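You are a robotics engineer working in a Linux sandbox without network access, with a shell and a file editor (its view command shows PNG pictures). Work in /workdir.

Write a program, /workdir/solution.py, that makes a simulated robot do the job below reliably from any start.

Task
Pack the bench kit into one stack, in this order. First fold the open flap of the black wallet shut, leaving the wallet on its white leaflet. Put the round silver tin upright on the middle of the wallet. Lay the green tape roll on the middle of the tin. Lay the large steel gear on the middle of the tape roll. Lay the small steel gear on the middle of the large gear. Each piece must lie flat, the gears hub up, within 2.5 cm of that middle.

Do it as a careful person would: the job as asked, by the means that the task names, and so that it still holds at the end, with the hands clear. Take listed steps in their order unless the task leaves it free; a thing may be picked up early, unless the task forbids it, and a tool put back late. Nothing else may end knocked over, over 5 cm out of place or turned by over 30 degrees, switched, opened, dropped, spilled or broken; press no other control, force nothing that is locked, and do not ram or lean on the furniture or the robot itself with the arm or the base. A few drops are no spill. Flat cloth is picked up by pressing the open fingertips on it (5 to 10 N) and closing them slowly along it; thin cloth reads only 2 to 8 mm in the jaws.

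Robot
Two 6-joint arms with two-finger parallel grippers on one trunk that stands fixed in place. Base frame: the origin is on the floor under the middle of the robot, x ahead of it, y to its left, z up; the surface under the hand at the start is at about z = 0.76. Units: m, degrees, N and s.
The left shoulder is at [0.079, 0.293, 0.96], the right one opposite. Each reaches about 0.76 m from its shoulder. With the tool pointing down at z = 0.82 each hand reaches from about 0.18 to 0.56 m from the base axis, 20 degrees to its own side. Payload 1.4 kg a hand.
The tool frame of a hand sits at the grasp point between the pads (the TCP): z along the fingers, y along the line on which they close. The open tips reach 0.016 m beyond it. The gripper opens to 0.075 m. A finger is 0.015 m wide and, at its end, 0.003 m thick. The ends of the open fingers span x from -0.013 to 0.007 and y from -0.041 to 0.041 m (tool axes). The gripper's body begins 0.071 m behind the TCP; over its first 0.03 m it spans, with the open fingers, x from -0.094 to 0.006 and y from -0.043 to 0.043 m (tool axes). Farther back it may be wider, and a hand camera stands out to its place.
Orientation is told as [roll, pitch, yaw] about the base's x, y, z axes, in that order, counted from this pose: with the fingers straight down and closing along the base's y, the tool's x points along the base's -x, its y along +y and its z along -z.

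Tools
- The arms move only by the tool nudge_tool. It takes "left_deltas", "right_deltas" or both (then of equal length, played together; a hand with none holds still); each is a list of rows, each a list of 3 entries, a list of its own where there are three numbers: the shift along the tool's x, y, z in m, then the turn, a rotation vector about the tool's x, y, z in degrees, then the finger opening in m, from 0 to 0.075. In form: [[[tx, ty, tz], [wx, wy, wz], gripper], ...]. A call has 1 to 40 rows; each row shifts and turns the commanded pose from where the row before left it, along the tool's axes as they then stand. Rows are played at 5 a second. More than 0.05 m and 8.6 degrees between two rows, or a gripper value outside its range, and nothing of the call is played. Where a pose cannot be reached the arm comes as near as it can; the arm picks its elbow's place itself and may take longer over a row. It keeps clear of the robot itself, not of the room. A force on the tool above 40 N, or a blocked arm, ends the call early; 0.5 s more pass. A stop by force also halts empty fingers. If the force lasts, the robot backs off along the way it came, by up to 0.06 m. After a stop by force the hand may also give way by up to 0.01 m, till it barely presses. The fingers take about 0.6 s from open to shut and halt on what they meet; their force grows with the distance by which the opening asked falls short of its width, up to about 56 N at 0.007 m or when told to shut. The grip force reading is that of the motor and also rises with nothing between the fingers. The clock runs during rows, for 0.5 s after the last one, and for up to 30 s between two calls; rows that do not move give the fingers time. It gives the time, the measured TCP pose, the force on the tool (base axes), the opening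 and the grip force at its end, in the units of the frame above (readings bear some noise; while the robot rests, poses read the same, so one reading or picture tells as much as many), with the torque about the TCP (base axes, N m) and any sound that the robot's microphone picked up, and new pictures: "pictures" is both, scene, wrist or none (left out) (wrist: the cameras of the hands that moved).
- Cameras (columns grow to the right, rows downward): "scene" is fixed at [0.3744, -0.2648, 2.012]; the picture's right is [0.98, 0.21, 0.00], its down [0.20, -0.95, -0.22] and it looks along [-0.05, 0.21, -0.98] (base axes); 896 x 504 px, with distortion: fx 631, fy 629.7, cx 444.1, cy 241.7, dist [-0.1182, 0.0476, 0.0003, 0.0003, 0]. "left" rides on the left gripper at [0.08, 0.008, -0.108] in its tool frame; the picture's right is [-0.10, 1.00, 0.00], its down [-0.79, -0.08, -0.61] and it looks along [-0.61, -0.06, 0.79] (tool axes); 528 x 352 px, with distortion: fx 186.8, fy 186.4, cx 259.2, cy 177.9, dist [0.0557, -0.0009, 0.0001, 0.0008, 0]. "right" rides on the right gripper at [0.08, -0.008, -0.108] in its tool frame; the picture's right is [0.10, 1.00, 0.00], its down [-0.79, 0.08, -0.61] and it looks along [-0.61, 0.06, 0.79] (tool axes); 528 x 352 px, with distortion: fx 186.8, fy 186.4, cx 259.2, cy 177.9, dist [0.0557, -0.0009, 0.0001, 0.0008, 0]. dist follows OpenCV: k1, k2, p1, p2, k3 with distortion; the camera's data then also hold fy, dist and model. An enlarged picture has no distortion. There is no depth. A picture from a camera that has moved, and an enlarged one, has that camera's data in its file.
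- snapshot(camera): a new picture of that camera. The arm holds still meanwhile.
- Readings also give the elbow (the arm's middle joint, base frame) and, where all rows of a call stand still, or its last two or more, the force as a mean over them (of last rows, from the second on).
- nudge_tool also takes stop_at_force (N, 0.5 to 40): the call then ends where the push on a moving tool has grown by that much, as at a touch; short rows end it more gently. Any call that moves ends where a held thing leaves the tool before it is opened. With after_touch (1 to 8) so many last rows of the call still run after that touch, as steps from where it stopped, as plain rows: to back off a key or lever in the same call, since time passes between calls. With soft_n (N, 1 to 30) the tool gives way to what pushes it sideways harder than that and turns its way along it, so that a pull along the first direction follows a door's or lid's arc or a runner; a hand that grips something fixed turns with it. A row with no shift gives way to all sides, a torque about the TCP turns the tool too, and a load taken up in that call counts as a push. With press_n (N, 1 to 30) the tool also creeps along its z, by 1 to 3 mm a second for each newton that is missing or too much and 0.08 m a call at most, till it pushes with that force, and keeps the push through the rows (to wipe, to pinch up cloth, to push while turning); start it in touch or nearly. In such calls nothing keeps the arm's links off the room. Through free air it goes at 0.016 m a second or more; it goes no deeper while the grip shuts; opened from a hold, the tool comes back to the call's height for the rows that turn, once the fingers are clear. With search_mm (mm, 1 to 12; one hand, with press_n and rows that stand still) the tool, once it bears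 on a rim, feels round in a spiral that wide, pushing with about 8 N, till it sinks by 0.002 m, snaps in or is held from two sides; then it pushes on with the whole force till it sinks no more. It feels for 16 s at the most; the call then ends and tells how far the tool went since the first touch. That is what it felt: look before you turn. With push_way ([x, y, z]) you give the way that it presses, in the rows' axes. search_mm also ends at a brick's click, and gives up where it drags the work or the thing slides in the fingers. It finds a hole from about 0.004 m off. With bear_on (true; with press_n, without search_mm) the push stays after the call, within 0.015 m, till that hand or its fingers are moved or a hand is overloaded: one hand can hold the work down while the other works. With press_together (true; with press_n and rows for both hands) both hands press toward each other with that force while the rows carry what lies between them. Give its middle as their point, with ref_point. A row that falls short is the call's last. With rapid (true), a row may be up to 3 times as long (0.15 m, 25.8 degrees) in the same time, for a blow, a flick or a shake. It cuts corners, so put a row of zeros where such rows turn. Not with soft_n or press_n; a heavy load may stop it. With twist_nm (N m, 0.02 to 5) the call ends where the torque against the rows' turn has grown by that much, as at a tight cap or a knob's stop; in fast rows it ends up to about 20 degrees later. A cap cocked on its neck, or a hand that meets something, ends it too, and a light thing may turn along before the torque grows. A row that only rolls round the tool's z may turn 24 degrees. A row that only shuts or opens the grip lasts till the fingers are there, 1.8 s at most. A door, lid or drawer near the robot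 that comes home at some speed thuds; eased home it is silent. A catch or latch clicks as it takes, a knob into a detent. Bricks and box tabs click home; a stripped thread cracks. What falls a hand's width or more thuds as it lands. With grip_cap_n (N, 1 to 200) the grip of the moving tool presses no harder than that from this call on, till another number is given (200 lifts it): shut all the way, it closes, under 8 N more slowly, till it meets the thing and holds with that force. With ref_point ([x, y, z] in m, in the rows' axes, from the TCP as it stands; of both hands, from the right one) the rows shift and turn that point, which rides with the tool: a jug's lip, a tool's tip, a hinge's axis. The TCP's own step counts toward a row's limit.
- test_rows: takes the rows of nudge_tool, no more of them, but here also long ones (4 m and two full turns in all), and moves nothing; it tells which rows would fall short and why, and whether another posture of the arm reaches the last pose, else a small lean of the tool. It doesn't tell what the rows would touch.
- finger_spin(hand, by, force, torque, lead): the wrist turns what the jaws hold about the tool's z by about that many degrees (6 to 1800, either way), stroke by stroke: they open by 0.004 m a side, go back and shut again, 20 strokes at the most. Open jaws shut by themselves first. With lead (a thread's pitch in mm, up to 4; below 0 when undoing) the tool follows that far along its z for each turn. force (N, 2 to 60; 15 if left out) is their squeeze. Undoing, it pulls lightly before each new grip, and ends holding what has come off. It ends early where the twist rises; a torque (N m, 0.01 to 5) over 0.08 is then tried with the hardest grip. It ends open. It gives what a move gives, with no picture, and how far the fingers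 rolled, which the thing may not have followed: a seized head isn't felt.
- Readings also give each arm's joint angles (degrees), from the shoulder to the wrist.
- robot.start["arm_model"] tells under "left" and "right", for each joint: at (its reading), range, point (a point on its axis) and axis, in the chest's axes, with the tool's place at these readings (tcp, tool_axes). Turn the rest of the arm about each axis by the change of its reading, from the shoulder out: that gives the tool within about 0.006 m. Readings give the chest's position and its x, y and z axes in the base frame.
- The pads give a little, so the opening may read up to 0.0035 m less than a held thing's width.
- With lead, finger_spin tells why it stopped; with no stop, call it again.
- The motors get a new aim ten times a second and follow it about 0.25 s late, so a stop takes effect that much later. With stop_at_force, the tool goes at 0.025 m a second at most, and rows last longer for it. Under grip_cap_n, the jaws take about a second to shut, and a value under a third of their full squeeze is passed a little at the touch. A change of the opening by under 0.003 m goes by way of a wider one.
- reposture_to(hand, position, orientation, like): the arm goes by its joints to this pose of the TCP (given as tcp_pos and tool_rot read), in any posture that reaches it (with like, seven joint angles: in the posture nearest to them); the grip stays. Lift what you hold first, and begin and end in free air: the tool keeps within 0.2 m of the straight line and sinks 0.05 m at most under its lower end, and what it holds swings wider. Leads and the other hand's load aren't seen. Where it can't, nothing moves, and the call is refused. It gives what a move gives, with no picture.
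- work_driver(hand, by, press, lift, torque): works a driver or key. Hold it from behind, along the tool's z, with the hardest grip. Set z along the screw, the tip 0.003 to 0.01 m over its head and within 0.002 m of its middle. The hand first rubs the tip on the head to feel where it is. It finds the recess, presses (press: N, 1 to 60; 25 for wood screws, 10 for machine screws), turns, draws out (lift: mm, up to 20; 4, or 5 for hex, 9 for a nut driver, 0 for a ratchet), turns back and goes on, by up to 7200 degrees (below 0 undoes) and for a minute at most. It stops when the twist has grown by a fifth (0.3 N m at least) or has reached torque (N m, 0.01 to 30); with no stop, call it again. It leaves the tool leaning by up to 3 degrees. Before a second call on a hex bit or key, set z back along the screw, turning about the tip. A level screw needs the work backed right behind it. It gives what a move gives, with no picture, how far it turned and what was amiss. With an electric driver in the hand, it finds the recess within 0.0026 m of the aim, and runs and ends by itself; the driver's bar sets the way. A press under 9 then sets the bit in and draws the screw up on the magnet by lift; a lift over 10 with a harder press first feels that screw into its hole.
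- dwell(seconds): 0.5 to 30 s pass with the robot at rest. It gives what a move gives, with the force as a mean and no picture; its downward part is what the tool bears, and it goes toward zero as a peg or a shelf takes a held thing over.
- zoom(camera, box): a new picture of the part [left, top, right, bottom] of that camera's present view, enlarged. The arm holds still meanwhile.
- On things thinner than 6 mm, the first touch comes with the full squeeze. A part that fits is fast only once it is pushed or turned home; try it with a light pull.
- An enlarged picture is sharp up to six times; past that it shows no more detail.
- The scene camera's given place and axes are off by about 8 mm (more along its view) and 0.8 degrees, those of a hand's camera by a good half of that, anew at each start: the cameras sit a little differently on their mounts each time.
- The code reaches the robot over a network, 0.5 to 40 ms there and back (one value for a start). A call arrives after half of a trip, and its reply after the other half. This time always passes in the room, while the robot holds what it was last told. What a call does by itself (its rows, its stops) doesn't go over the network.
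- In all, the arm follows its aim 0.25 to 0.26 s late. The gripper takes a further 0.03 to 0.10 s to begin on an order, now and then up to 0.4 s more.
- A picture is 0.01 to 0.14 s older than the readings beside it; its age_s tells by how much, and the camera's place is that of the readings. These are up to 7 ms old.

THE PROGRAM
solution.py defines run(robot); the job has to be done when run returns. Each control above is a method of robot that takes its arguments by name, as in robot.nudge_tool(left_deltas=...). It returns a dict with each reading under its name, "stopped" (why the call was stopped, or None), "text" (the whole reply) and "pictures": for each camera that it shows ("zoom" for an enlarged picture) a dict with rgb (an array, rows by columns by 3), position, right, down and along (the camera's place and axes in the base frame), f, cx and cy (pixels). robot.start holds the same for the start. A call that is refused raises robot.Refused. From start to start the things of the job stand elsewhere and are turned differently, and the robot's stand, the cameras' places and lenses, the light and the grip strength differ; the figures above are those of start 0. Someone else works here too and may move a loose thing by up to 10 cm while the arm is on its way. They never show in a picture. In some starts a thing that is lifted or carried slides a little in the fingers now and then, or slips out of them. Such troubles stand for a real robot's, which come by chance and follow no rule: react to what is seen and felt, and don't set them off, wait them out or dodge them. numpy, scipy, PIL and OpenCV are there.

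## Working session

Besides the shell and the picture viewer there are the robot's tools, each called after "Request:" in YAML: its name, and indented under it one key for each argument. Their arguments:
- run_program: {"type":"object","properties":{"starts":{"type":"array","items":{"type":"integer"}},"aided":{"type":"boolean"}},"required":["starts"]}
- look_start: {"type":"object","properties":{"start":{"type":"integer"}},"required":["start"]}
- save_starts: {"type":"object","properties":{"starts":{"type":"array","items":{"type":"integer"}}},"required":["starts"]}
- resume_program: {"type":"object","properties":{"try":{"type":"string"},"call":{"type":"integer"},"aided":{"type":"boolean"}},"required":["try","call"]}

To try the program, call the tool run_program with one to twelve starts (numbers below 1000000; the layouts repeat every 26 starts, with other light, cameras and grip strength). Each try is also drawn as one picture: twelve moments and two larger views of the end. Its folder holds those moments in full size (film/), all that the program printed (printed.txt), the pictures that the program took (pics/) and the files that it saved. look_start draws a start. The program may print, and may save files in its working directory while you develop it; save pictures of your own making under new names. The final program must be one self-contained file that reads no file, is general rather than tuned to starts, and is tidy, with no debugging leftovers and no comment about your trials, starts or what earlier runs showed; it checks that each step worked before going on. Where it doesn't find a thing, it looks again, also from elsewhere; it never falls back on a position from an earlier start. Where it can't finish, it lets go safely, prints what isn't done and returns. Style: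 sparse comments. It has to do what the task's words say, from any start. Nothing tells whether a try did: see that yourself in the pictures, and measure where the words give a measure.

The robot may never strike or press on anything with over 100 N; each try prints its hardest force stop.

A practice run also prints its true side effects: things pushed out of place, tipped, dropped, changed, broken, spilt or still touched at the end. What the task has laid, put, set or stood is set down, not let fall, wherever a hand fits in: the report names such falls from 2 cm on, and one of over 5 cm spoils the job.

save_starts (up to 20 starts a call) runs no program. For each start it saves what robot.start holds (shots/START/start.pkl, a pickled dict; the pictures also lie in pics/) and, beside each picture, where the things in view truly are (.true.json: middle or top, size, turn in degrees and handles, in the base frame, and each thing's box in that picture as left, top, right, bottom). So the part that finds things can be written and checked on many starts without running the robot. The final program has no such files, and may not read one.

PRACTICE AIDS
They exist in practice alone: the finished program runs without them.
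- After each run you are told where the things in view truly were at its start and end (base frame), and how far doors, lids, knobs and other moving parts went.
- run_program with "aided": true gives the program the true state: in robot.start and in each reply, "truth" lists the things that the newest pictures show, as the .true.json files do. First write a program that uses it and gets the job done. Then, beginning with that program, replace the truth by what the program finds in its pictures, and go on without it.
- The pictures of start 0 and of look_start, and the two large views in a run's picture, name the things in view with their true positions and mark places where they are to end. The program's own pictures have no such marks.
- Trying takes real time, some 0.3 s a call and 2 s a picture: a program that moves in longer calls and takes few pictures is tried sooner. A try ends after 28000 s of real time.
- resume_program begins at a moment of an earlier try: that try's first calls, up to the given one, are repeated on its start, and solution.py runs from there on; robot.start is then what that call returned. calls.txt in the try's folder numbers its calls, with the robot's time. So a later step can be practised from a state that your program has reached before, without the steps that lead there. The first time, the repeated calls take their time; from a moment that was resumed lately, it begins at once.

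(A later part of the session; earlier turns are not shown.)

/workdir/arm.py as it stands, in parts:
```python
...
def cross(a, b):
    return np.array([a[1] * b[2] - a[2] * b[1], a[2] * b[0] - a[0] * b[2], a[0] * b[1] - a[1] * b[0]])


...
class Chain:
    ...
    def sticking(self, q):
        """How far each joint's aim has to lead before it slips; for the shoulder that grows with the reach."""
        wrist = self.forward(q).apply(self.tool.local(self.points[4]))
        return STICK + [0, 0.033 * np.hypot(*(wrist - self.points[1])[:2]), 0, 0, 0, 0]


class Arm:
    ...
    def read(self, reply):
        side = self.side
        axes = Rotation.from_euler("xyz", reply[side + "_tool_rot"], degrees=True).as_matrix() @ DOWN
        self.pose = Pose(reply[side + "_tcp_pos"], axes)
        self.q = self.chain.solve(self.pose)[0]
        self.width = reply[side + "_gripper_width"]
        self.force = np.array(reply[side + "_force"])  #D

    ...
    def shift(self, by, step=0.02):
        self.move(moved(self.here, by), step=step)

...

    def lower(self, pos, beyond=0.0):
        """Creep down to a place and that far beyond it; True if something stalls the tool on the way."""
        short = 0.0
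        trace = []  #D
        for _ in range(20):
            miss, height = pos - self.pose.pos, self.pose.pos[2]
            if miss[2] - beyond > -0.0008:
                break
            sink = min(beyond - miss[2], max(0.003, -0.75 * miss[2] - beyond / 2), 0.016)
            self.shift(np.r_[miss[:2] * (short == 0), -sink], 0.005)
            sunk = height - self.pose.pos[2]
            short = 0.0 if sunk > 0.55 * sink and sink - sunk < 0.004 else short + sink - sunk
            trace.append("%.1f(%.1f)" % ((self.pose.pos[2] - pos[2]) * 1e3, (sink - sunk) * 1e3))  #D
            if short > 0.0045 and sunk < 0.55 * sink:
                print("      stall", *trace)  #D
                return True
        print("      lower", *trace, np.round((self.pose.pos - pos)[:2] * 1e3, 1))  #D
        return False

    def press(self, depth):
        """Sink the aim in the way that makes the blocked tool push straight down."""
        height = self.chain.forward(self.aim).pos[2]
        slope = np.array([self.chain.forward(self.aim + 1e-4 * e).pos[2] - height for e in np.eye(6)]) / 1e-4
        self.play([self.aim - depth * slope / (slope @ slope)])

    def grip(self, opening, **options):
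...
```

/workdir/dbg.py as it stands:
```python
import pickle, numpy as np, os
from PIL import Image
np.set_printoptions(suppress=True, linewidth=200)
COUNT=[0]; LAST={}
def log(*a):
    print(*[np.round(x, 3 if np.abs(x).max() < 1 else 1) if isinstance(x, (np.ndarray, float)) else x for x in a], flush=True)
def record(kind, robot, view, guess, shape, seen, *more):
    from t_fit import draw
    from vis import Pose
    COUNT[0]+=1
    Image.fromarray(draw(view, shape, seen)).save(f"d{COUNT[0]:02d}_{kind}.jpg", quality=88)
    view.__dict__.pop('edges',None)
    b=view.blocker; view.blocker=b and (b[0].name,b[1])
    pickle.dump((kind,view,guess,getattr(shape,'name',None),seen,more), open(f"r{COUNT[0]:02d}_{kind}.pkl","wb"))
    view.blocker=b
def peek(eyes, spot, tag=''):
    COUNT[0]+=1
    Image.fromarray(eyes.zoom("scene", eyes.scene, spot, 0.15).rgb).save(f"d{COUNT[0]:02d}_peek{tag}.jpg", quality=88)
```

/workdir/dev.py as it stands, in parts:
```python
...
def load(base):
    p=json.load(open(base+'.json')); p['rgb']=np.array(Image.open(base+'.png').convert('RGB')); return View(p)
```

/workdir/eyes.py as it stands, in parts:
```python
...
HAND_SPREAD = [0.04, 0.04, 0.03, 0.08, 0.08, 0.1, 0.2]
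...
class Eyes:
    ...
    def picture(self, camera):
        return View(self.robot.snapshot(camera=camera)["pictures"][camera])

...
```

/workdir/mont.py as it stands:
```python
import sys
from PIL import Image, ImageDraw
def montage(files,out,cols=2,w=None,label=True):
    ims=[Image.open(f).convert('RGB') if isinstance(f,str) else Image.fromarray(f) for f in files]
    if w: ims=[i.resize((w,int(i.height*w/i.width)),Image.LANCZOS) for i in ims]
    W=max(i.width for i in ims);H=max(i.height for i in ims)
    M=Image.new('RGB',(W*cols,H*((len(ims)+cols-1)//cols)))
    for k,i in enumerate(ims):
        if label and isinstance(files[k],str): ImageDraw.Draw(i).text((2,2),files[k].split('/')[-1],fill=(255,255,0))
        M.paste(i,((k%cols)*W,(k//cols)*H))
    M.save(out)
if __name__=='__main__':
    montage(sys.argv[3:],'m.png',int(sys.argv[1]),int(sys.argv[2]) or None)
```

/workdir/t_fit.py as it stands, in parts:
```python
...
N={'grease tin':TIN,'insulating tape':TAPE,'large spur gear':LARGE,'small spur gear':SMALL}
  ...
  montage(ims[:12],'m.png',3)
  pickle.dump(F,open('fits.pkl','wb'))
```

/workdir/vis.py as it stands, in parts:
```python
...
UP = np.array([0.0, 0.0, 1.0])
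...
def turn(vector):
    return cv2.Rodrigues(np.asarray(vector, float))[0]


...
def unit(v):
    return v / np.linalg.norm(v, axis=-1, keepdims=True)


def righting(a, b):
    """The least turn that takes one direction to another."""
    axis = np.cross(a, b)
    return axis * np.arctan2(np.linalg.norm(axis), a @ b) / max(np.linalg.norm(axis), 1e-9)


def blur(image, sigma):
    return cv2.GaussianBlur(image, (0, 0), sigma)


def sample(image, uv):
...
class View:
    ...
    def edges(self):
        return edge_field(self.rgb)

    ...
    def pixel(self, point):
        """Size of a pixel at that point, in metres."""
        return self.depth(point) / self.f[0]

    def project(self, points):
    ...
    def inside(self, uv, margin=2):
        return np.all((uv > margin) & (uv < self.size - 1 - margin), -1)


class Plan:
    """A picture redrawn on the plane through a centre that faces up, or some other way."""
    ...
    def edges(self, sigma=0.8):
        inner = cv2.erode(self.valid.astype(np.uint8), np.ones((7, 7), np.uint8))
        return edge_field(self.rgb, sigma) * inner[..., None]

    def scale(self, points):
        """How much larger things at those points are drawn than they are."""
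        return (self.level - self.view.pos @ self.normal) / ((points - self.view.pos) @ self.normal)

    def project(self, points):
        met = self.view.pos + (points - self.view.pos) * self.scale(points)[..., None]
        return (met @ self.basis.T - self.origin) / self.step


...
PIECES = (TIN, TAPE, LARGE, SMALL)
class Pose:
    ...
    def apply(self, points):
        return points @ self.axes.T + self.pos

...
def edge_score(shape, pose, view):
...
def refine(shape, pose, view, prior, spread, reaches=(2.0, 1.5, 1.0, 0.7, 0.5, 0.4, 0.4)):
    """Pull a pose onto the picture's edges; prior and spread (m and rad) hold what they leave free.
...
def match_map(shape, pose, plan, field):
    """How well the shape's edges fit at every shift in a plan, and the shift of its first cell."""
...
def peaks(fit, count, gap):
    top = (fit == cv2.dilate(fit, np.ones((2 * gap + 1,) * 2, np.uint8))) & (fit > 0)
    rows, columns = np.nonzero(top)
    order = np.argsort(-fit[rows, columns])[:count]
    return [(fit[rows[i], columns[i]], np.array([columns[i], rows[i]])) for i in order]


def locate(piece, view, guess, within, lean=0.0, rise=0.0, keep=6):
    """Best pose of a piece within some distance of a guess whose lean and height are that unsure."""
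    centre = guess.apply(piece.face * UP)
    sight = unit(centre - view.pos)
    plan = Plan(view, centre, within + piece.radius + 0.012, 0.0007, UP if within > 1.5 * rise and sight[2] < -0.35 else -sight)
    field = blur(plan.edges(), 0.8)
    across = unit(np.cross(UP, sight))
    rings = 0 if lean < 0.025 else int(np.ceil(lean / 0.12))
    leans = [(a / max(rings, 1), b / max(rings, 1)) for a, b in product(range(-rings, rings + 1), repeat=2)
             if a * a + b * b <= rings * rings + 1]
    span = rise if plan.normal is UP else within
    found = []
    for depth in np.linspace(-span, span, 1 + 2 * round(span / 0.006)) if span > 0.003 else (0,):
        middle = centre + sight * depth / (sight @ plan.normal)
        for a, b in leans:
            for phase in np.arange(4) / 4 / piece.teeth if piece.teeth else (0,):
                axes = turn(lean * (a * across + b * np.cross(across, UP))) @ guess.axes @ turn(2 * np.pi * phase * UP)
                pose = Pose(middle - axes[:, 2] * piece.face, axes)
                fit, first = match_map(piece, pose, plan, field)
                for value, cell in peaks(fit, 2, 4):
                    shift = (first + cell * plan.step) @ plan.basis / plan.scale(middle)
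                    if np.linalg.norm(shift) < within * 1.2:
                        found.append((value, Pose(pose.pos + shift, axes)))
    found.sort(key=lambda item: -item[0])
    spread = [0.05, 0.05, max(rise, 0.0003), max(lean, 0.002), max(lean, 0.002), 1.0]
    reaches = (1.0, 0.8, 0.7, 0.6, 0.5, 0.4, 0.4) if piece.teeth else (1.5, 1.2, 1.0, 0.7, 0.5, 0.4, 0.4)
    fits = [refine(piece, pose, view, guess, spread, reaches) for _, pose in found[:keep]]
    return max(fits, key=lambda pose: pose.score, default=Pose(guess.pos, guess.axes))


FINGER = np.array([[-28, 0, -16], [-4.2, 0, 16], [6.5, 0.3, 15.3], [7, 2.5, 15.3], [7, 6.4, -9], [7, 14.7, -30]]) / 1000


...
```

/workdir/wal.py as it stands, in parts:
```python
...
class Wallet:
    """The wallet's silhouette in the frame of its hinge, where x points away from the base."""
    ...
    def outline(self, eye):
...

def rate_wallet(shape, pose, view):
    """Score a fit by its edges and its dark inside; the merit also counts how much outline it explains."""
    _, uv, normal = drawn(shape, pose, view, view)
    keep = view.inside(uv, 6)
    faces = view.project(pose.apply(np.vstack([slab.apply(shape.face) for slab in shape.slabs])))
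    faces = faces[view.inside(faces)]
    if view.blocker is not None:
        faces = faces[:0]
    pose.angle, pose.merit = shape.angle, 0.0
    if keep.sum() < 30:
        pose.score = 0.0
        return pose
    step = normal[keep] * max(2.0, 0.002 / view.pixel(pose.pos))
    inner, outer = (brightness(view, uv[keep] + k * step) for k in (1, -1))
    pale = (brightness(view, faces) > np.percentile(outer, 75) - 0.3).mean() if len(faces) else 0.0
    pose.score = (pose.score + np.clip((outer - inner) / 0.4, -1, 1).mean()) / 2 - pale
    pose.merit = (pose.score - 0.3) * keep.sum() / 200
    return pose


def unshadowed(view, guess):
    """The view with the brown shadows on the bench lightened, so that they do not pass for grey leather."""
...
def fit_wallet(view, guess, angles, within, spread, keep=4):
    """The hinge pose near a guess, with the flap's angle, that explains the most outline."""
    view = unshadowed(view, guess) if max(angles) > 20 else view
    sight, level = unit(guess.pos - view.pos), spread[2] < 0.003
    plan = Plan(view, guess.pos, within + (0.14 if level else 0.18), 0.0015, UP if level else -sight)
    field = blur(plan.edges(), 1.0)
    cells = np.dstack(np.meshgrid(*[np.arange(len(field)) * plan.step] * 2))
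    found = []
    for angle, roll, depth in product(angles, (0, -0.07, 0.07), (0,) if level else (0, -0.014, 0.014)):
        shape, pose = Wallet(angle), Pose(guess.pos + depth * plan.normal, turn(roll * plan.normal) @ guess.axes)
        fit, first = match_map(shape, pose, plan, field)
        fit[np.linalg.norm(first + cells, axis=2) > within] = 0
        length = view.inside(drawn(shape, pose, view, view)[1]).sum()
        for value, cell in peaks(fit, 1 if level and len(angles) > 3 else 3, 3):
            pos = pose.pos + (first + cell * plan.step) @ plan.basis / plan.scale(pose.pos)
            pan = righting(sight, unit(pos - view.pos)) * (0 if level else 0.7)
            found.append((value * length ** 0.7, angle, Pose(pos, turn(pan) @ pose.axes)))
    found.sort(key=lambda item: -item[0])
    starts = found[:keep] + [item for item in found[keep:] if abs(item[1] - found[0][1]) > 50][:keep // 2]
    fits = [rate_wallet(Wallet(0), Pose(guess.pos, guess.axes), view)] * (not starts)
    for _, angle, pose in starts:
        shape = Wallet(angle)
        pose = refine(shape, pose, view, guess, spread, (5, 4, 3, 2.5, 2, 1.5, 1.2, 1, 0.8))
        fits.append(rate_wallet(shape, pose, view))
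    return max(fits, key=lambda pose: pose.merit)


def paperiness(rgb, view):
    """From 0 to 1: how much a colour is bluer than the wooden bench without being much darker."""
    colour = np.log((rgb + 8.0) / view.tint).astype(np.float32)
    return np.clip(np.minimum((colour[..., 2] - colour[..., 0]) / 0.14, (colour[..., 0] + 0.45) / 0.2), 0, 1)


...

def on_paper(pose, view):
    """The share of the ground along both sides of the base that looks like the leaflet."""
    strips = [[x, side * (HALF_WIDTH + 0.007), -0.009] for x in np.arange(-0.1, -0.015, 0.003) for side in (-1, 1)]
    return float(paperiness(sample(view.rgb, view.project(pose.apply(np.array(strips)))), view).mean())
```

```bash
cd /workdir && python3 - <<'E'
s=open('arm.py').read()
s=s.replace("0.033 * np.hypot","0.035 * np.hypot")
a=s.index('    def lower(');b=s.index('    def press(')
s=s[:a]+'''    def lower(self, pos, beyond=0.0):
        """Sink to a place and that far beyond it; True if something stalls the tool on the way."""
        short = 0.0
        trace = []  #D
        for _ in range(20):
            miss, height = pos - self.pose.pos, self.pose.pos[2]
            gap = -miss[2]
            if gap + beyond < 0.001:
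                break
            sink = min(gap - 0.008, 0.02) if gap > 0.013 else min(gap + beyond, max(gap, 0.005))
            if short > 0.003:
                sink = min(sink, 0.004)
                self.press(sink)
            else:
                self.shift(np.r_[miss[:2], -sink], 0.005)
            sunk = height - self.pose.pos[2]
            short = max(short + sink - sunk, 0) if sunk < 0.7 * sink else 0.0
            trace.append("%.1f(%.1f)" % ((self.pose.pos[2] - pos[2]) * 1e3, (sink - sunk) * 1e3))  #D
            if short > 0.009 and sunk < 0.4 * sink:
                print("      stall", *trace, np.round((self.pose.pos - pos)[:2] * 1e3, 1))  #D
                return True
        print("      lower", *trace, np.round((self.pose.pos - pos)[:2] * 1e3, 1))  #D
        return False

'''+s[b:]
open('arm.py','w').write(s)
E
cat t_refit.py t_b2.py; ls runs/021_start*/r*_hand.pkl | wc -l;  ls runs/021_start*/r*_piece.pkl | wc -l; ls runs/021_start*/r*_scene.pkl | wc -l; grep -n "wallet" runs/021_start4/log.txt | head -30
```

```text
import pickle,sys,glob,time
from eyes import *
from t_fit import draw
from mont import montage
ims=[]
for f in sys.argv[1:]:
    kind,view,guess,name,seen,more=pickle.load(open(f,'rb'))
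    t=time.time()
    if kind=='hand':
        angles,within=more
        if len(angles)==3: angles=[143,150,157]
        b=fit_wallet(view,guess,angles,.045,HAND_SPREAD,40)
    else: b=fit_wallet(view,Pose(guess.pos,guess.axes),WIDE_OPEN,.01,SCENE_SPREAD,8)
    print(f[5:],'old %.2f %.2f %.0f'%(seen.score,seen.merit,seen.angle),'new %.2f %.2f %.0f'%(b.score,b.merit,b.angle),np.round((b.pos-guess.pos)*1e3,1),np.round(np.degrees(turn_of(b.axes@guess.axes.T)),1),'%.1fs'%(time.time()-t))
    ims+=[draw(unshadowed(view,guess),Wallet(b.angle),b)]
montage(ims,'m.png',5,400)
import pickle,sys,glob,time
from eyes import *
from t_fit import draw
from mont import montage
ims=[]
rng=np.random.default_rng(0)
N={p.name:p for p in PIECES}
for f in sys.argv[1:]:
    kind,view,guess,name,seen,more=pickle.load(open(f,'rb'))
    if view.blocker: view.blocker=(N[view.blocker[0]],view.blocker[1])
    fits=[];t=time.time()
    for i in range(500):
        p=Pose((guess if i%2 else seen).pos+rng.normal(size=3)*[.012,.012,.012],turn(rng.normal(size=3)*[.05,.05,.06]))
        fits.append(refine(N[name],p,view,Pose(guess.pos),[.05,.05,.05,.1,.1,1],(4,3,2,1.5,1.2,1,.7,.5,.4,.4)))
    fits.sort(key=lambda p:-p.score)
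    b=fits[0]
    print(f,'old %.2f'%seen.score,'new %.2f'%b.score,np.round((b.pos-guess.pos)*1e3,1),np.round(b.pos,3),np.round(np.degrees(righting(UP,b.axes[:,2])),1),[round(float(p.score),2) for p in fits[:8]],'%.0fs'%(time.time()-t))
    ims+=[draw(view,N[name],b)]
montage(ims,'m.png',3,600)
253
352
113
3:scene wallet 0.872 [ 0.392 -0.095  0.771] yaw 143.8 angle 143.0
4:wallet right 0.963 off [-14.2   4.9  -9.2] angle 150.7 skew [ 3.5 -4.2  5.2]
9:wallet left 0.914 off [ 0.2  0.8 17.4] angle 150.2 skew [-0.4  2.7 -2.4]
12:scene wallet 0.974 [ 0.396 -0.093  0.771] yaw 145.7 angle 32.5
13:wallet right 0.999 off [-10.2  11.2  -5.7] angle 30.4 skew [-0.2 -6.1  5.5]
16:scene wallet 0.968 [ 0.404 -0.096  0.771] yaw 144.1 angle 13.7
17:wallet right 0.989 off [-11.9  12.4  -8.2] angle 0.0 skew [-0.2 -4.2  6. ]
19:scene wallet 0.968 [ 0.404 -0.096  0.771] yaw 144.1 angle 13.2
30:wallet left 0.0 off [-9.   7.1  9.5] angle 0.0 skew [-0.2 -1.1  0.7]
32:FAILED the wallet is not where it was seen
33:scene wallet 0.969 [ 0.404 -0.096  0.771] yaw 144.0 angle 13.2
45:wallet left 0.0 off [0. 0. 0.] angle 0.0 skew [0. 0. 0.]
47:FAILED the wallet is not where it was seen
48:scene wallet 0.968 [ 0.404 -0.096  0.771] yaw 144.1 angle 13.2
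59:wallet left 0.0 off [0. 0. 0.] angle 0.0 skew [0. 0. 0.]
61:FAILED the wallet is not where it was seen
62:scene wallet 0.983 [ 0.403 -0.097  0.771] yaw 143.8 angle 0.0
73:wallet left 0.0 off [0. 0. 0.] angle 0.0 skew [0. 0. 0.]
75:FAILED the wallet is not where it was seen
76:scene wallet 0.982 [ 0.403 -0.097  0.771] yaw 143.8 angle 0.0
88:wallet left 0.0 off [0. 0. 0.] angle 0.0 skew [0. 0. 0.]
90:FAILED the wallet is not where it was seen
91:scene wallet 0.982 [ 0.403 -0.097  0.771] yaw 143.8 angle 0.0
102:wallet left 0.0 off [-2.2 -2.9  1.4] angle 1.3 skew [0.066 0.061 0.194]
104:FAILED the wallet is not where it was seen
105:scene wallet 0.982 [ 0.403 -0.097  0.771] yaw 143.8 angle 0.0
117:wallet left 0.0 off [  3.6 -13.5  -7.4] angle 0.0 skew [0.5 2.3 3.6]
119:FAILED the wallet is not where it was seen
120:scene wallet 0.982 [ 0.403 -0.097  0.771] yaw 143.8 angle 0.0
132:wallet left 0.0 off [  5.1 -12.7  -7.2] angle 0.0 skew [0.3 2.6 3.4]
```

```bash
cd /workdir && cat > t_mk.py <<'E'
import pickle,glob,collections,time
from eyes import *
from t_fit import N,draw
from mont import montage
P={p.name:p for p in PIECES}
B=[]
F=pickle.load(open('fits.pkl','rb'))
for s,side,n,tilt,r,z,pos,axes,c in F:
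    v=View(z['pictures']['zoom']); p=Pose(pos,axes); sc=edge_score(N[n],p,v); v.__dict__.pop('edges',None)
    B.append((f'006_{s}_{side}_{tilt}',N[n].name,v,p,sc))
cnt=collections.Counter()
for f in sorted(glob.glob('runs/021_start*/r*_piece.pkl')):
    kind,view,guess,name,seen,more=pickle.load(open(f,'rb'))
    key=(f.split('/')[1],name,more[0]); cnt[key]+=1
    if more[0]>.02 and cnt[key]<=2 and view.blocker is None:
        rng=np.random.default_rng(0);fits=[seen]
        for i in range(120):
            p=Pose((guess if i%2 else seen).pos+rng.normal(size=3)*.012,turn(rng.normal(size=3)*[.05,.05,.06]))
            fits.append(refine(P[name],p,view,Pose(guess.pos),[.05,.05,.05,.1,.1,1],(4,3,2,1.5,1.2,1,.7,.5,.4,.4)))
        b=max(fits,key=lambda p:p.score); view.__dict__.pop('edges',None)
        B.append((f[5:],name,view,b,b.score))
for b in B: print(b[0],b[1],'%.2f'%b[4],np.round(b[3].pos,3),np.round(np.degrees(righting(UP,b[3].axes[:,2]))[:2],1),'px %.2f'%(b[2].pixel(b[3].pos)*1e3))
pickle.dump(B,open('bench.pkl','wb'))
E
time python3 t_mk.py | awk '{printf "%s | ", $0} NR%2==0{print ""}'
```

```text
006_0_left_15 silver tin 0.89 [0.429 0.154 0.759] [ 1.2 -0.9] px 0.30 | 006_0_left_30 silver tin 0.88 [0.43  0.154 0.758] [ 1.7 -1.2] px 0.30 | 
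006_0_left_45 silver tin 0.87 [0.431 0.154 0.757] [ 2.5 -1. ] px 0.29 | 006_0_left_15 small gear 0.78 [0.28  0.117 0.761] [ 1.2 -0.1] px 0.30 | 
006_0_left_30 small gear 0.82 [0.281 0.118 0.759] [ 1.7 -0.7] px 0.29 | 006_0_left_45 small gear 0.82 [0.281 0.118 0.758] [ 1.8 -0.6] px 0.29 | 
006_0_right_15 green tape roll 0.98 [ 0.321 -0.06   0.763] [1.3 0.5] px 0.29 | 006_0_right_30 green tape roll 0.98 [ 0.321 -0.06   0.763] [1.5 0.7] px 0.29 | 
006_0_right_45 green tape roll 0.98 [ 0.321 -0.06   0.761] [1.6 0.7] px 0.29 | 006_0_right_15 large gear 0.74 [ 0.477 -0.173  0.761] [0.9 0.1] px 0.30 | 
006_0_right_30 large gear 0.84 [ 0.477 -0.172  0.761] [1.2 0.2] px 0.29 | 006_0_right_45 large gear 0.82 [ 0.477 -0.172  0.76 ] [1.3 0. ] px 0.29 | 
006_1_left_15 silver tin 0.90 [0.531 0.146 0.763] [-2.8 -1.8] px 0.30 | 006_1_left_30 silver tin 0.91 [0.53  0.146 0.764] [-1.5 -2.1] px 0.30 | 
006_1_left_45 silver tin 0.87 [0.529 0.147 0.765] [-0.4 -1.9] px 0.29 | 006_1_left_15 small gear 0.71 [0.449 0.178 0.764] [-1.6 -0.6] px 0.30 | 
006_1_left_30 small gear 0.76 [0.449 0.179 0.765] [-1.4 -1.1] px 0.29 | 006_1_left_45 small gear 0.77 [0.448 0.181 0.766] [-0.8 -1.3] px 0.29 | 
006_1_right_15 green tape roll 0.96 [ 0.462 -0.034  0.756] [-0.9 -1.2] px 0.31 | 006_1_right_30 green tape roll 0.95 [ 0.463 -0.034  0.757] [-0.6 -0.9] px 0.31 | 
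006_1_right_45 green tape roll 0.96 [ 0.463 -0.032  0.758] [-0.2 -0.6] px 0.31 | 006_1_right_15 large gear 0.70 [ 0.575 -0.215  0.755] [-1.4 -0.3] px 0.31 | 
006_1_right_30 large gear 0.73 [ 0.577 -0.215  0.756] [-1.2 -0.1] px 0.31 | 006_1_right_45 large gear 0.71 [ 0.578 -0.213  0.757] [-0.8 -0.3] px 0.31 | 
006_3_left_15 silver tin 0.89 [0.485 0.15  0.75 ] [-0.4 -0.4] px 0.32 | 006_3_left_30 silver tin 0.89 [0.488 0.149 0.75 ] [-0.  -0.7] px 0.32 | 
006_3_left_45 silver tin 0.85 [0.49  0.148 0.752] [ 0.6 -0.3] px 0.32 | 006_3_left_15 small gear 0.74 [0.458 0.014 0.753] [0.  0.5] px 0.31 | 
006_3_left_30 small gear 0.75 [0.461 0.012 0.754] [-0.3  0.4] px 0.31 | 006_3_left_45 small gear 0.72 [0.462 0.011 0.755] [-0.3  0.3] px 0.31 | 
006_3_right_15 green tape roll 0.99 [ 0.4   -0.176  0.763] [ 0.3 -2.3] px 0.30 | 006_3_right_30 green tape roll 0.97 [ 0.399 -0.175  0.766] [ 0.9 -2.2] px 0.29 | 
006_3_right_45 green tape roll 0.97 [ 0.398 -0.175  0.767] [ 1.4 -2. ] px 0.29 | 006_3_right_15 large gear 0.71 [ 0.537 -0.277  0.763] [-0.4 -1.8] px 0.29 | 
006_3_right_30 large gear 0.78 [ 0.536 -0.277  0.765] [-0.1 -2. ] px 0.29 | 006_3_right_45 large gear 0.78 [ 0.536 -0.276  0.766] [ 0.3 -2.2] px 0.28 | 
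021_start0/r13_piece.pkl silver tin 0.92 [0.431 0.154 0.763] [1.8 0.3] px 0.40 | 021_start0/r25_piece.pkl silver tin 0.83 [ 0.553 -0.027  0.781] [ 2.  -2.1] px 0.38 | 
021_start1/r13_piece.pkl silver tin 0.89 [0.534 0.145 0.761] [-0.6 -2.2] px 0.41 | 021_start1/r25_piece.pkl silver tin 0.88 [0.543 0.135 0.762] [-1.4 -2.4] px 0.39 | 
021_start12/r108_piece.pkl silver tin 0.86 [0.47  0.041 0.783] [ 3.8 -1.8] px 0.43 | 021_start12/r120_piece.pkl silver tin 0.87 [ 0.599 -0.137  0.773] [ 2.4 -2.6] px 0.46 | 
021_start17/r115_piece.pkl silver tin 0.81 [0.575 0.075 0.779] [ 1.7 -1.5] px 0.38 | 021_start17/r134_piece.pkl silver tin 0.83 [0.578 0.073 0.781] [ 2.3 -0.6] px 0.38 | 
021_start20/r100_piece.pkl silver tin 0.53 [ 0.629 -0.133  0.76 ] [-2.2  0.8] px 0.43 | 021_start20/r103_piece.pkl silver tin 0.51 [ 0.628 -0.135  0.76 ] [-1.9  1.5] px 0.42 | 
021_start4/r12_piece.pkl silver tin 0.89 [0.487 0.087 0.764] [-1.9 -4.1] px 0.43 | 021_start4/r18_piece.pkl silver tin 0.88 [0.487 0.086 0.764] [-2.1 -3.9] px 0.43 | 
021_start6/r28_piece.pkl silver tin 0.91 [0.267 0.489 0.758] [ 2.3 -0.5] px 0.45 | 021_start6/r43_piece.pkl silver tin 0.87 [0.395 0.291 0.779] [ 1.7 -1. ] px 0.43 | 
021_start9/r13_piece.pkl silver tin 0.86 [0.487 0.108 0.766] [-0.2 -2.8] px 0.47 | 021_start9/r23_piece.pkl silver tin 0.80 [ 0.638 -0.059  0.784] [-1.7 -2.7] px 0.45 | 
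real	0m48.838s
user	0m47.912s
sys	0m0.594s
```

```bash
cd /workdir && python3 - <<'E'
s=open('vis.py').read()
a=s.index('def locate(');b=s.index('FINGER = ')
s=s[:a]+'''def locate(piece, view, guess, within, lean=0.0, rise=0.0, keep=6):
    """Best pose of a piece within some distance of a guess whose lean and height are that unsure."""
    centre = guess.apply(piece.face * UP)
    sight = unit(centre - view.pos)
    level = within > 1.5 * rise and sight[2] < -0.35
    plan = Plan(view, centre, within + piece.radius + 0.012, 0.0007, UP if level else -sight)
    field = blur(plan.edges(), 0.8)
    across = unit(np.cross(UP, sight))
    rings = 0 if lean < 0.025 else int(np.ceil(lean / 0.12))
    leans = [np.array([a, b]) * lean / (rings + 0.4) for a, b in product(range(-rings, rings + 1), repeat=2)
             if a * a + b * b <= rings * rings + 1 and (b == 0 or lean > 0.1)]
    span = rise if level else within
    found = []
    for depth in np.linspace(-span, span, 1 + 2 * round(span / 0.006)) if span > 0.003 else (0,):
        middle = centre + sight * depth / (sight @ plan.normal)
        for (a, b), phase in product(leans, np.arange(4) / 4 / piece.teeth if piece.teeth else (0,)):
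            axes = turn(a * across + b * np.cross(across, UP)) @ guess.axes @ turn(2 * np.pi * phase * UP)
            pose = Pose(middle - axes[:, 2] * piece.face, axes)
            fit, first = match_map(piece, pose, plan, field)
            for value, cell in peaks(fit, 2, 4):
                shift = (first + cell * plan.step) @ plan.basis / plan.scale(middle)
                if np.linalg.norm(shift) < within * 1.2:
                    found.append((value, Pose(pose.pos + shift, axes)))
    found.sort(key=lambda item: -item[0])
    spread = [0.05, 0.05, max(rise, 0.0003), max(lean, 0.002), max(lean, 0.002), 1.0]
    short, long = (1.0, 0.8, 0.7, 0.6, 0.5, 0.4, 0.4), (3.0, 2.0, 1.5, 1.2, 1.0, 0.7, 0.5, 0.4, 0.4)
    schedules = [short] if piece.teeth else [short, long]
    fits = [refine(piece, pose, view, guess, spread, reaches) for _, pose in found[:keep] for reaches in schedules]
    return max(fits, key=lambda pose: pose.score, default=Pose(guess.pos, guess.axes))


'''+s[b:]
open('vis.py','w').write(s)
E
cat > t_bench.py <<'E'
import pickle,time,sys,collections
from eyes import *
P={p.name:p for p in PIECES}
B=[b for b in pickle.load(open('bench.pkl','rb')) if b[4]>.6]
rng=np.random.default_rng(int(sys.argv[1]));R=collections.defaultdict(list);t=time.time()
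for tag,name,v,p,sc in B:
    g=Pose(p.pos+rng.uniform(-1,1,3)*[.024,.024,.013],turn(rng.uniform(-1,1,3)*[.04,.04,0]))
    s=locate(P[name],v,g,.04,.08,.014,12)
    e=np.linalg.norm(s.pos-p.pos)*1e3
    R[name].append((e,s.score,sc))
    if e>2.5: print(tag,name,'err %.1f score %.2f true %.2f'%(e,s.score,sc),np.round((g.pos-p.pos)*1e3),np.round((s.pos-p.pos)*1e3,1))
for n,r in R.items(): r=np.array(r);print(n,len(r),'ok',(r[:,0]<2.5).sum(),'median %.2f'%np.median(r[:,0]),'min score',r[r[:,0]<2.5,1].min().round(2))
print((time.time()-t)/len(B))
E
python3 t_bench.py 0 > a.txt & python3 t_bench.py 1 > b.txt; wait; cat a.txt b.txt
```

```text
021_start1/r25_piece.pkl silver tin err 2.6 score 0.84 true 0.88 [-20.   4.  -8.] [-2.1  1.2  0.9]
silver tin 23 ok 22 median 0.13 min score 0.8
small gear 9 ok 9 median 0.12 min score 0.71
green tape roll 9 ok 9 median 0.02 min score 0.95
large gear 9 ok 9 median 0.06 min score 0.7
0.5798182392120361
silver tin 23 ok 23 median 0.21 min score 0.79
small gear 9 ok 9 median 0.18 min score 0.7
green tape roll 9 ok 9 median 0.03 min score 0.95
large gear 9 ok 9 median 0.11 min score 0.7
0.5769337940216065
```

```bash
cd /workdir && cat > t_neg.py <<'E'
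import pickle,time,sys,collections
from eyes import *
P={p.name:p for p in PIECES}
B=[b for b in pickle.load(open('bench.pkl','rb'))][int(sys.argv[1])::4]
rng=np.random.default_rng(1);R=collections.defaultdict(list);t=time.time()
for tag,name,v,p,sc in B:
    for q in PIECES:
        if q.name==name and sc>.6: continue
        g=Pose(p.pos+rng.uniform(-1,1,3)*[.02,.02,.01])
        R[q.name,name].append((locate(q,v,g,.04,.08,.014,12).score,locate(q,v,g,.04,.3,.022,16).score))
for n,r in sorted(R.items()): print(n,np.max(r,0).round(2))
print((time.time()-t)/len(B)/3)
E
python3 t_neg.py 0 > a.txt & python3 t_neg.py 1 > b.txt; wait; paste a.txt b.txt
```

```text
('green tape roll', 'silver tin') [0.59 0.59]	('green tape roll', 'large gear') [0.35 0.39]
('green tape roll', 'small gear') [0.39 0.42]	('green tape roll', 'silver tin') [0.61 0.61]
('large gear', 'green tape roll') [0.3 0.3]	('green tape roll', 'small gear') [0.42 0.44]
('large gear', 'silver tin') [0.37 0.37]	('large gear', 'silver tin') [0.37 0.42]
('large gear', 'small gear') [0.44 0.44]	('large gear', 'small gear') [0.42 0.43]
('silver tin', 'green tape roll') [0.67 0.72]	('silver tin', 'large gear') [0.36 0.46]
('silver tin', 'silver tin') [0.52 0.51]	('silver tin', 'silver tin') [0.51 0.51]
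('silver tin', 'small gear') [0.33 0.47]	('silver tin', 'small gear') [0.33 0.43]
('small gear', 'green tape roll') [0.29 0.28]	('small gear', 'large gear') [0.5 0.5]
('small gear', 'silver tin') [0.42 0.44]	('small gear', 'silver tin') [0.41 0.42]
8.142985527332012	7.480826921952076
```

```bash
cd /workdir && sed -n 19,33p runs/021_start4/log.txt; ls runs/021_start4/d1*; python3 mont.py 2 700 runs/021_start4/d1[5-7]*.jpg runs/021_start0/d16_hand.jpg runs/021_start0/d22_hand.jpg runs/021_start0/d23_scene.jpg
```

```text
scene wallet 0.968 [ 0.404 -0.096  0.771] yaw 144.1 angle 13.2
found silver tin [0.475 0.086 0.749] 0.904
PLAN silver tin left 0.0 30 30
   poor 0.676
see silver tin 0.884 off [11.4  1.8 15.4] lean [-2.  -4.1]
      lower 5.6/3.6 -0.3/3.3
see silver tin 0.871 off [1.7 1.7 2.1] lean [-1.8 -3.4]
      lower -3.9/-0.6
at grip [-0.5  0.1 -1.2] [-3.3  2.3  0.4]
gripped 70.6
see silver tin 0.864 off [-1.3 -0.7  1. ] lean [0.7 1.4]
wallet left 0.0 off [-9.   7.1  9.5] angle 0.0 skew [-0.2 -1.1  0.7]
      stall 26.3/-2.7 20.6/-2.4 15.8/-1.2 10.8/-0.2 8.8/0.3 5.6/-0.4 3.3/-0.2 0.1/-0.9 -0.4/1.1 -0.6/3.4
FAILED the wallet is not where it was seen
scene wallet 0.969 [ 0.404 -0.096  0.771] yaw 144.0 angle 13.2
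runs/021_start4/d10_hand.jpg
runs/021_start4/d11_scene.jpg
runs/021_start4/d12_piece.jpg
runs/021_start4/d13_piece.jpg
runs/021_start4/d14_piece.jpg
runs/021_start4/d15_hand.jpg
runs/021_start4/d16_scene.jpg
runs/021_start4/d17_stack.jpg
runs/021_start4/d18_piece.jpg
runs/021_start4/d19_piece.jpg
```

View /workdir/m.png

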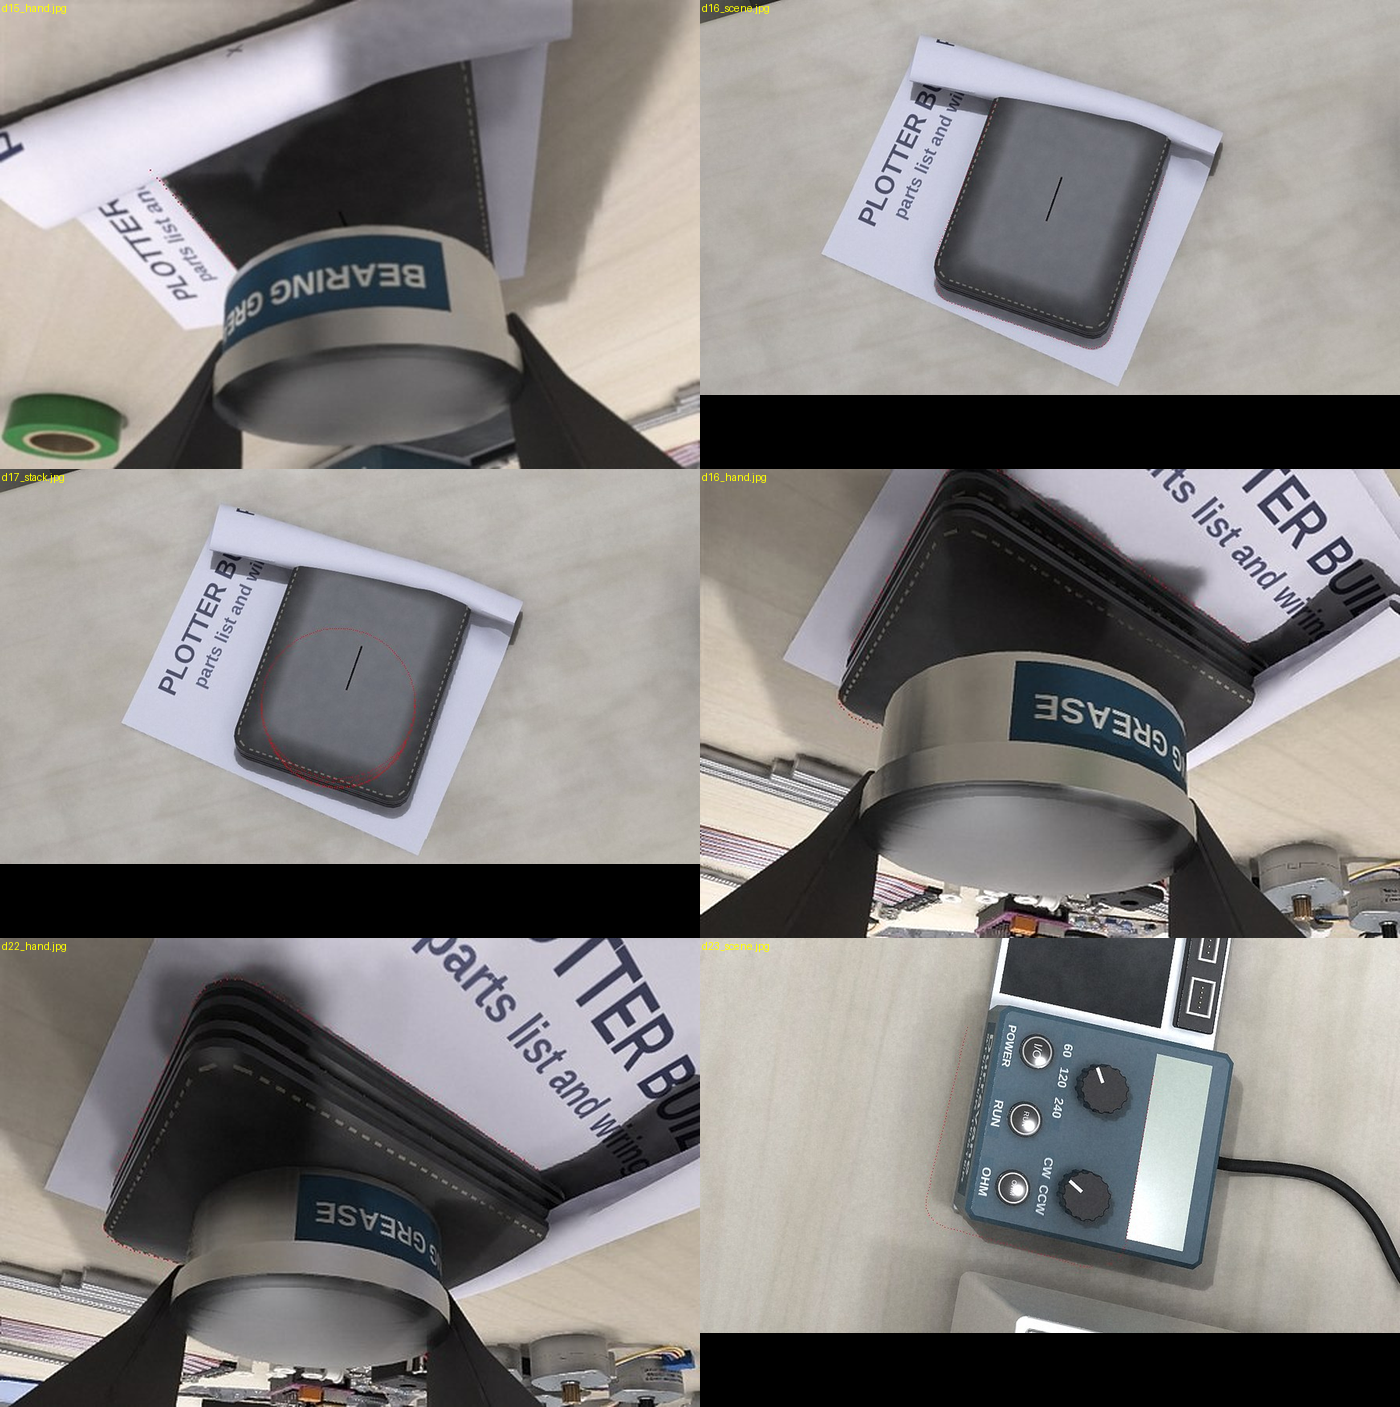

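```bash
cd /workdir && python3 - <<'E'
s=open('wal.py').read()
s=s.replace('''def rate_wallet(shape, pose, view):
    """Score a fit by its edges and its dark inside; the merit also counts how much outline it explains."""
''','''def rate_wallet(shape, pose, view, bare):
    """Score a fit by its edges and, if it is bare, its dark inside; the merit also counts the outline's length."""
''')
s=s.replace('''    faces = faces[view.inside(faces)]
    if view.blocker is not None:
        faces = faces[:0]
''','''    faces = faces[view.inside(faces) & bare]
''')
s=s.replace("pose.merit = (pose.score - 0.3) * keep.sum() / 200","pose.merit = max(pose.score - 0.45, 0.01 * pose.score) * keep.sum() / 160")
s=s.replace('''    """The hinge pose near a guess, with the flap's angle, that explains the most outline."""
    view = unshadowed(view, guess) if max(angles) > 20 else view
''','''    """The hinge pose near a guess, with the flap's angle, that explains the most outline.

    A single angle is taken as known, and things may then lie on the wallet.
    """
    bare = len(angles) > 1
    view, spread = (unshadowed(view, guess), spread) if bare else (view, spread[:6])
''')
s=s.replace('''    starts = found[:keep] + [item for item in found[keep:] if abs(item[1] - found[0][1]) > 50][:keep // 2]
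    fits = [rate_wallet(Wallet(0), Pose(guess.pos, guess.axes), view)] * (not starts)
''','''    starts = found[:keep]
    for group in range(6):
        starts += [item for item in found[keep:] if item[1] // 30 == group][:1 + keep // 10]
    fits = [rate_wallet(Wallet(0), Pose(guess.pos, guess.axes), view, bare)] * (not starts)
''')
s=s.replace("fits.append(rate_wallet(shape, pose, view))","fits.append(rate_wallet(shape, pose, view, bare))")
a=s.index('def on_paper')
s=s[:a]+'''def on_paper(pose, view):
    """How much the ground beside the base looks like the leaflet, which stands well out on one side."""
    strips = np.array([[[x, y, -0.009] for x in np.arange(-0.1, -0.015, 0.003)] for y in (0.051, 0.062, 0.072, 0.082)])
    sides = [paperiness(sample(view.rgb, view.project(pose.apply(strips * [1, side, 1]))), view) for side in (-1, 1)]
    return float(np.mean([side[0] for side in sides]) + max(side[1:].mean() for side in sides)) / 2
'''
open('wal.py','w').write(s)
E
cat > t_refit2.py <<'E'
import pickle,sys,glob,time
from eyes import *
P={p.name:p for p in PIECES}
for f in sorted(glob.glob('runs/021_start*/r*_hand.pkl'))[int(sys.argv[1])::2]:
    kind,view,guess,name,seen,more=pickle.load(open(f,'rb'))
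    angles,within=more
    if len(angles)==1: continue
    t=time.time()
    b=fit_wallet(view,guess,angles,within,HAND_SPREAD,40)
    d=np.linalg.norm(b.pos-seen.pos)*1e3
    if d>2 or abs(b.angle-seen.angle)>3 or b.score<.8: print(f[5:],len(angles),'old %.2f %.0f'%(seen.score,seen.angle),'new %.2f %.0f'%(b.score,b.angle),'d %.1f'%d,'%.1fs'%(time.time()-t))
E
python3 t_refit2.py 0 > a.txt & python3 t_refit2.py 1 > b.txt; wait; cat a.txt b.txt | sort
```

```text
021_start6/r14_hand.pkl 3 old 0.86 100 new 0.94 97 d 21.7 1.7s
021_start6/r21_hand.pkl 22 old 0.63 67 new 0.97 0 d 20.0 4.4s
021_start6/r22_hand.pkl 3 old 0.12 57 new 0.12 57 d 0.0 1.6s
021_start6/r24_hand.pkl 22 old 0.61 74 new 0.97 0 d 16.6 5.5s
021_start6/r25_hand.pkl 3 old 0.09 61 new 0.09 61 d 0.0 1.8s
021_start9/r03_hand.pkl 3 old 0.80 128 new 0.80 128 d 0.0 1.9s
021_start9/r11_hand.pkl 22 old 0.61 0 new 0.61 0 d 0.1 4.1s
```

```bash
cd /workdir && head -22 runs/021_start9/log.txt | cut -c1-180; python3 mont.py 2 700 runs/021_start9/d0[23]*.jpg runs/021_start9/d1[01]*.jpg
```

```text
fingers left 0.996 [ 3.7 -0.5  4.1]
fingers right 0.994 [-5.2 -1.2  6.1]
scene wallet 0.865 [ 0.638 -0.128  0.771] yaw -72.2 angle 123.2
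wallet right 0.901 off [11.5  2.4  5. ] angle 126.6 skew [ 2.8  2.3 -2.6]
{'side': 'right', 'turned': 30, 'tilt': 54, 'spin': -50, 'across': 0, 'slant': np.float64(0.17), 'gap': 37, 'room': 33, 'low': 35, 'risk': 2.2} (0, 40, -90, 0, 28) 60.0
wallet left 0.797 off [  3.5  15.4 -16.3] angle 127.6 skew [-2.2 -2.5  1.1]
      stall 44.8/10.8 37.3/9.3 30.2/8.2 25.6/9.6 19.3/9.3 12.8/8.8 6.9/8.9 4.7/9.2 1.2/8.2 -0.5/9.0 -0.1/11.9 -1.0/13.5
pinned [ 1.7 -0.8 -1.2] [ 3.4 -2.5  1.4]
viewpoint 4.28 [-92.   3.  61.] [ 8.  8. -0.]
wallet right 0.873 off [ 6.8 -7.8 -2.3] angle 127.9 skew [ 4.5  1.2 -2.4]
      lower 13.6/7.6 6.8/6.8 1.9/7.9 -1.0/6.9
under [1.2 0.1 1.4] [-7.9 -0.8  0.5]
scene wallet 0.969 [ 0.639 -0.122  0.771] yaw -74.8 angle 38.5
wallet right 0.985 off [13.5  3.   7.9] angle 39.7 skew [ 3.3  0.1 -2.5]
      stall 10.0/12.8 7.5/12.8 4.3/12.1 2.4/12.7 2.0/14.8 1.8/17.1
pressed [2.8 2.2 1.3] [5.2 1.6 3.2]
scene wallet 0.645 [ 0.621 -0.391  0.771] yaw -90.6 angle 0.0
wallet right 0.612 off [ 9.1 -2.8 35.8] angle 0.0 skew [ 1.9  1.3 -3. ]
dragged [  0.5 260.7   0. ] 18.4
scene wallet 0.947 [ 0.638 -0.119  0.771] yaw -76.6 angle 0.505
found silver tin [0.478 0.101 0.756] 0.872
PLAN silver tin right 0.0 36 36
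```

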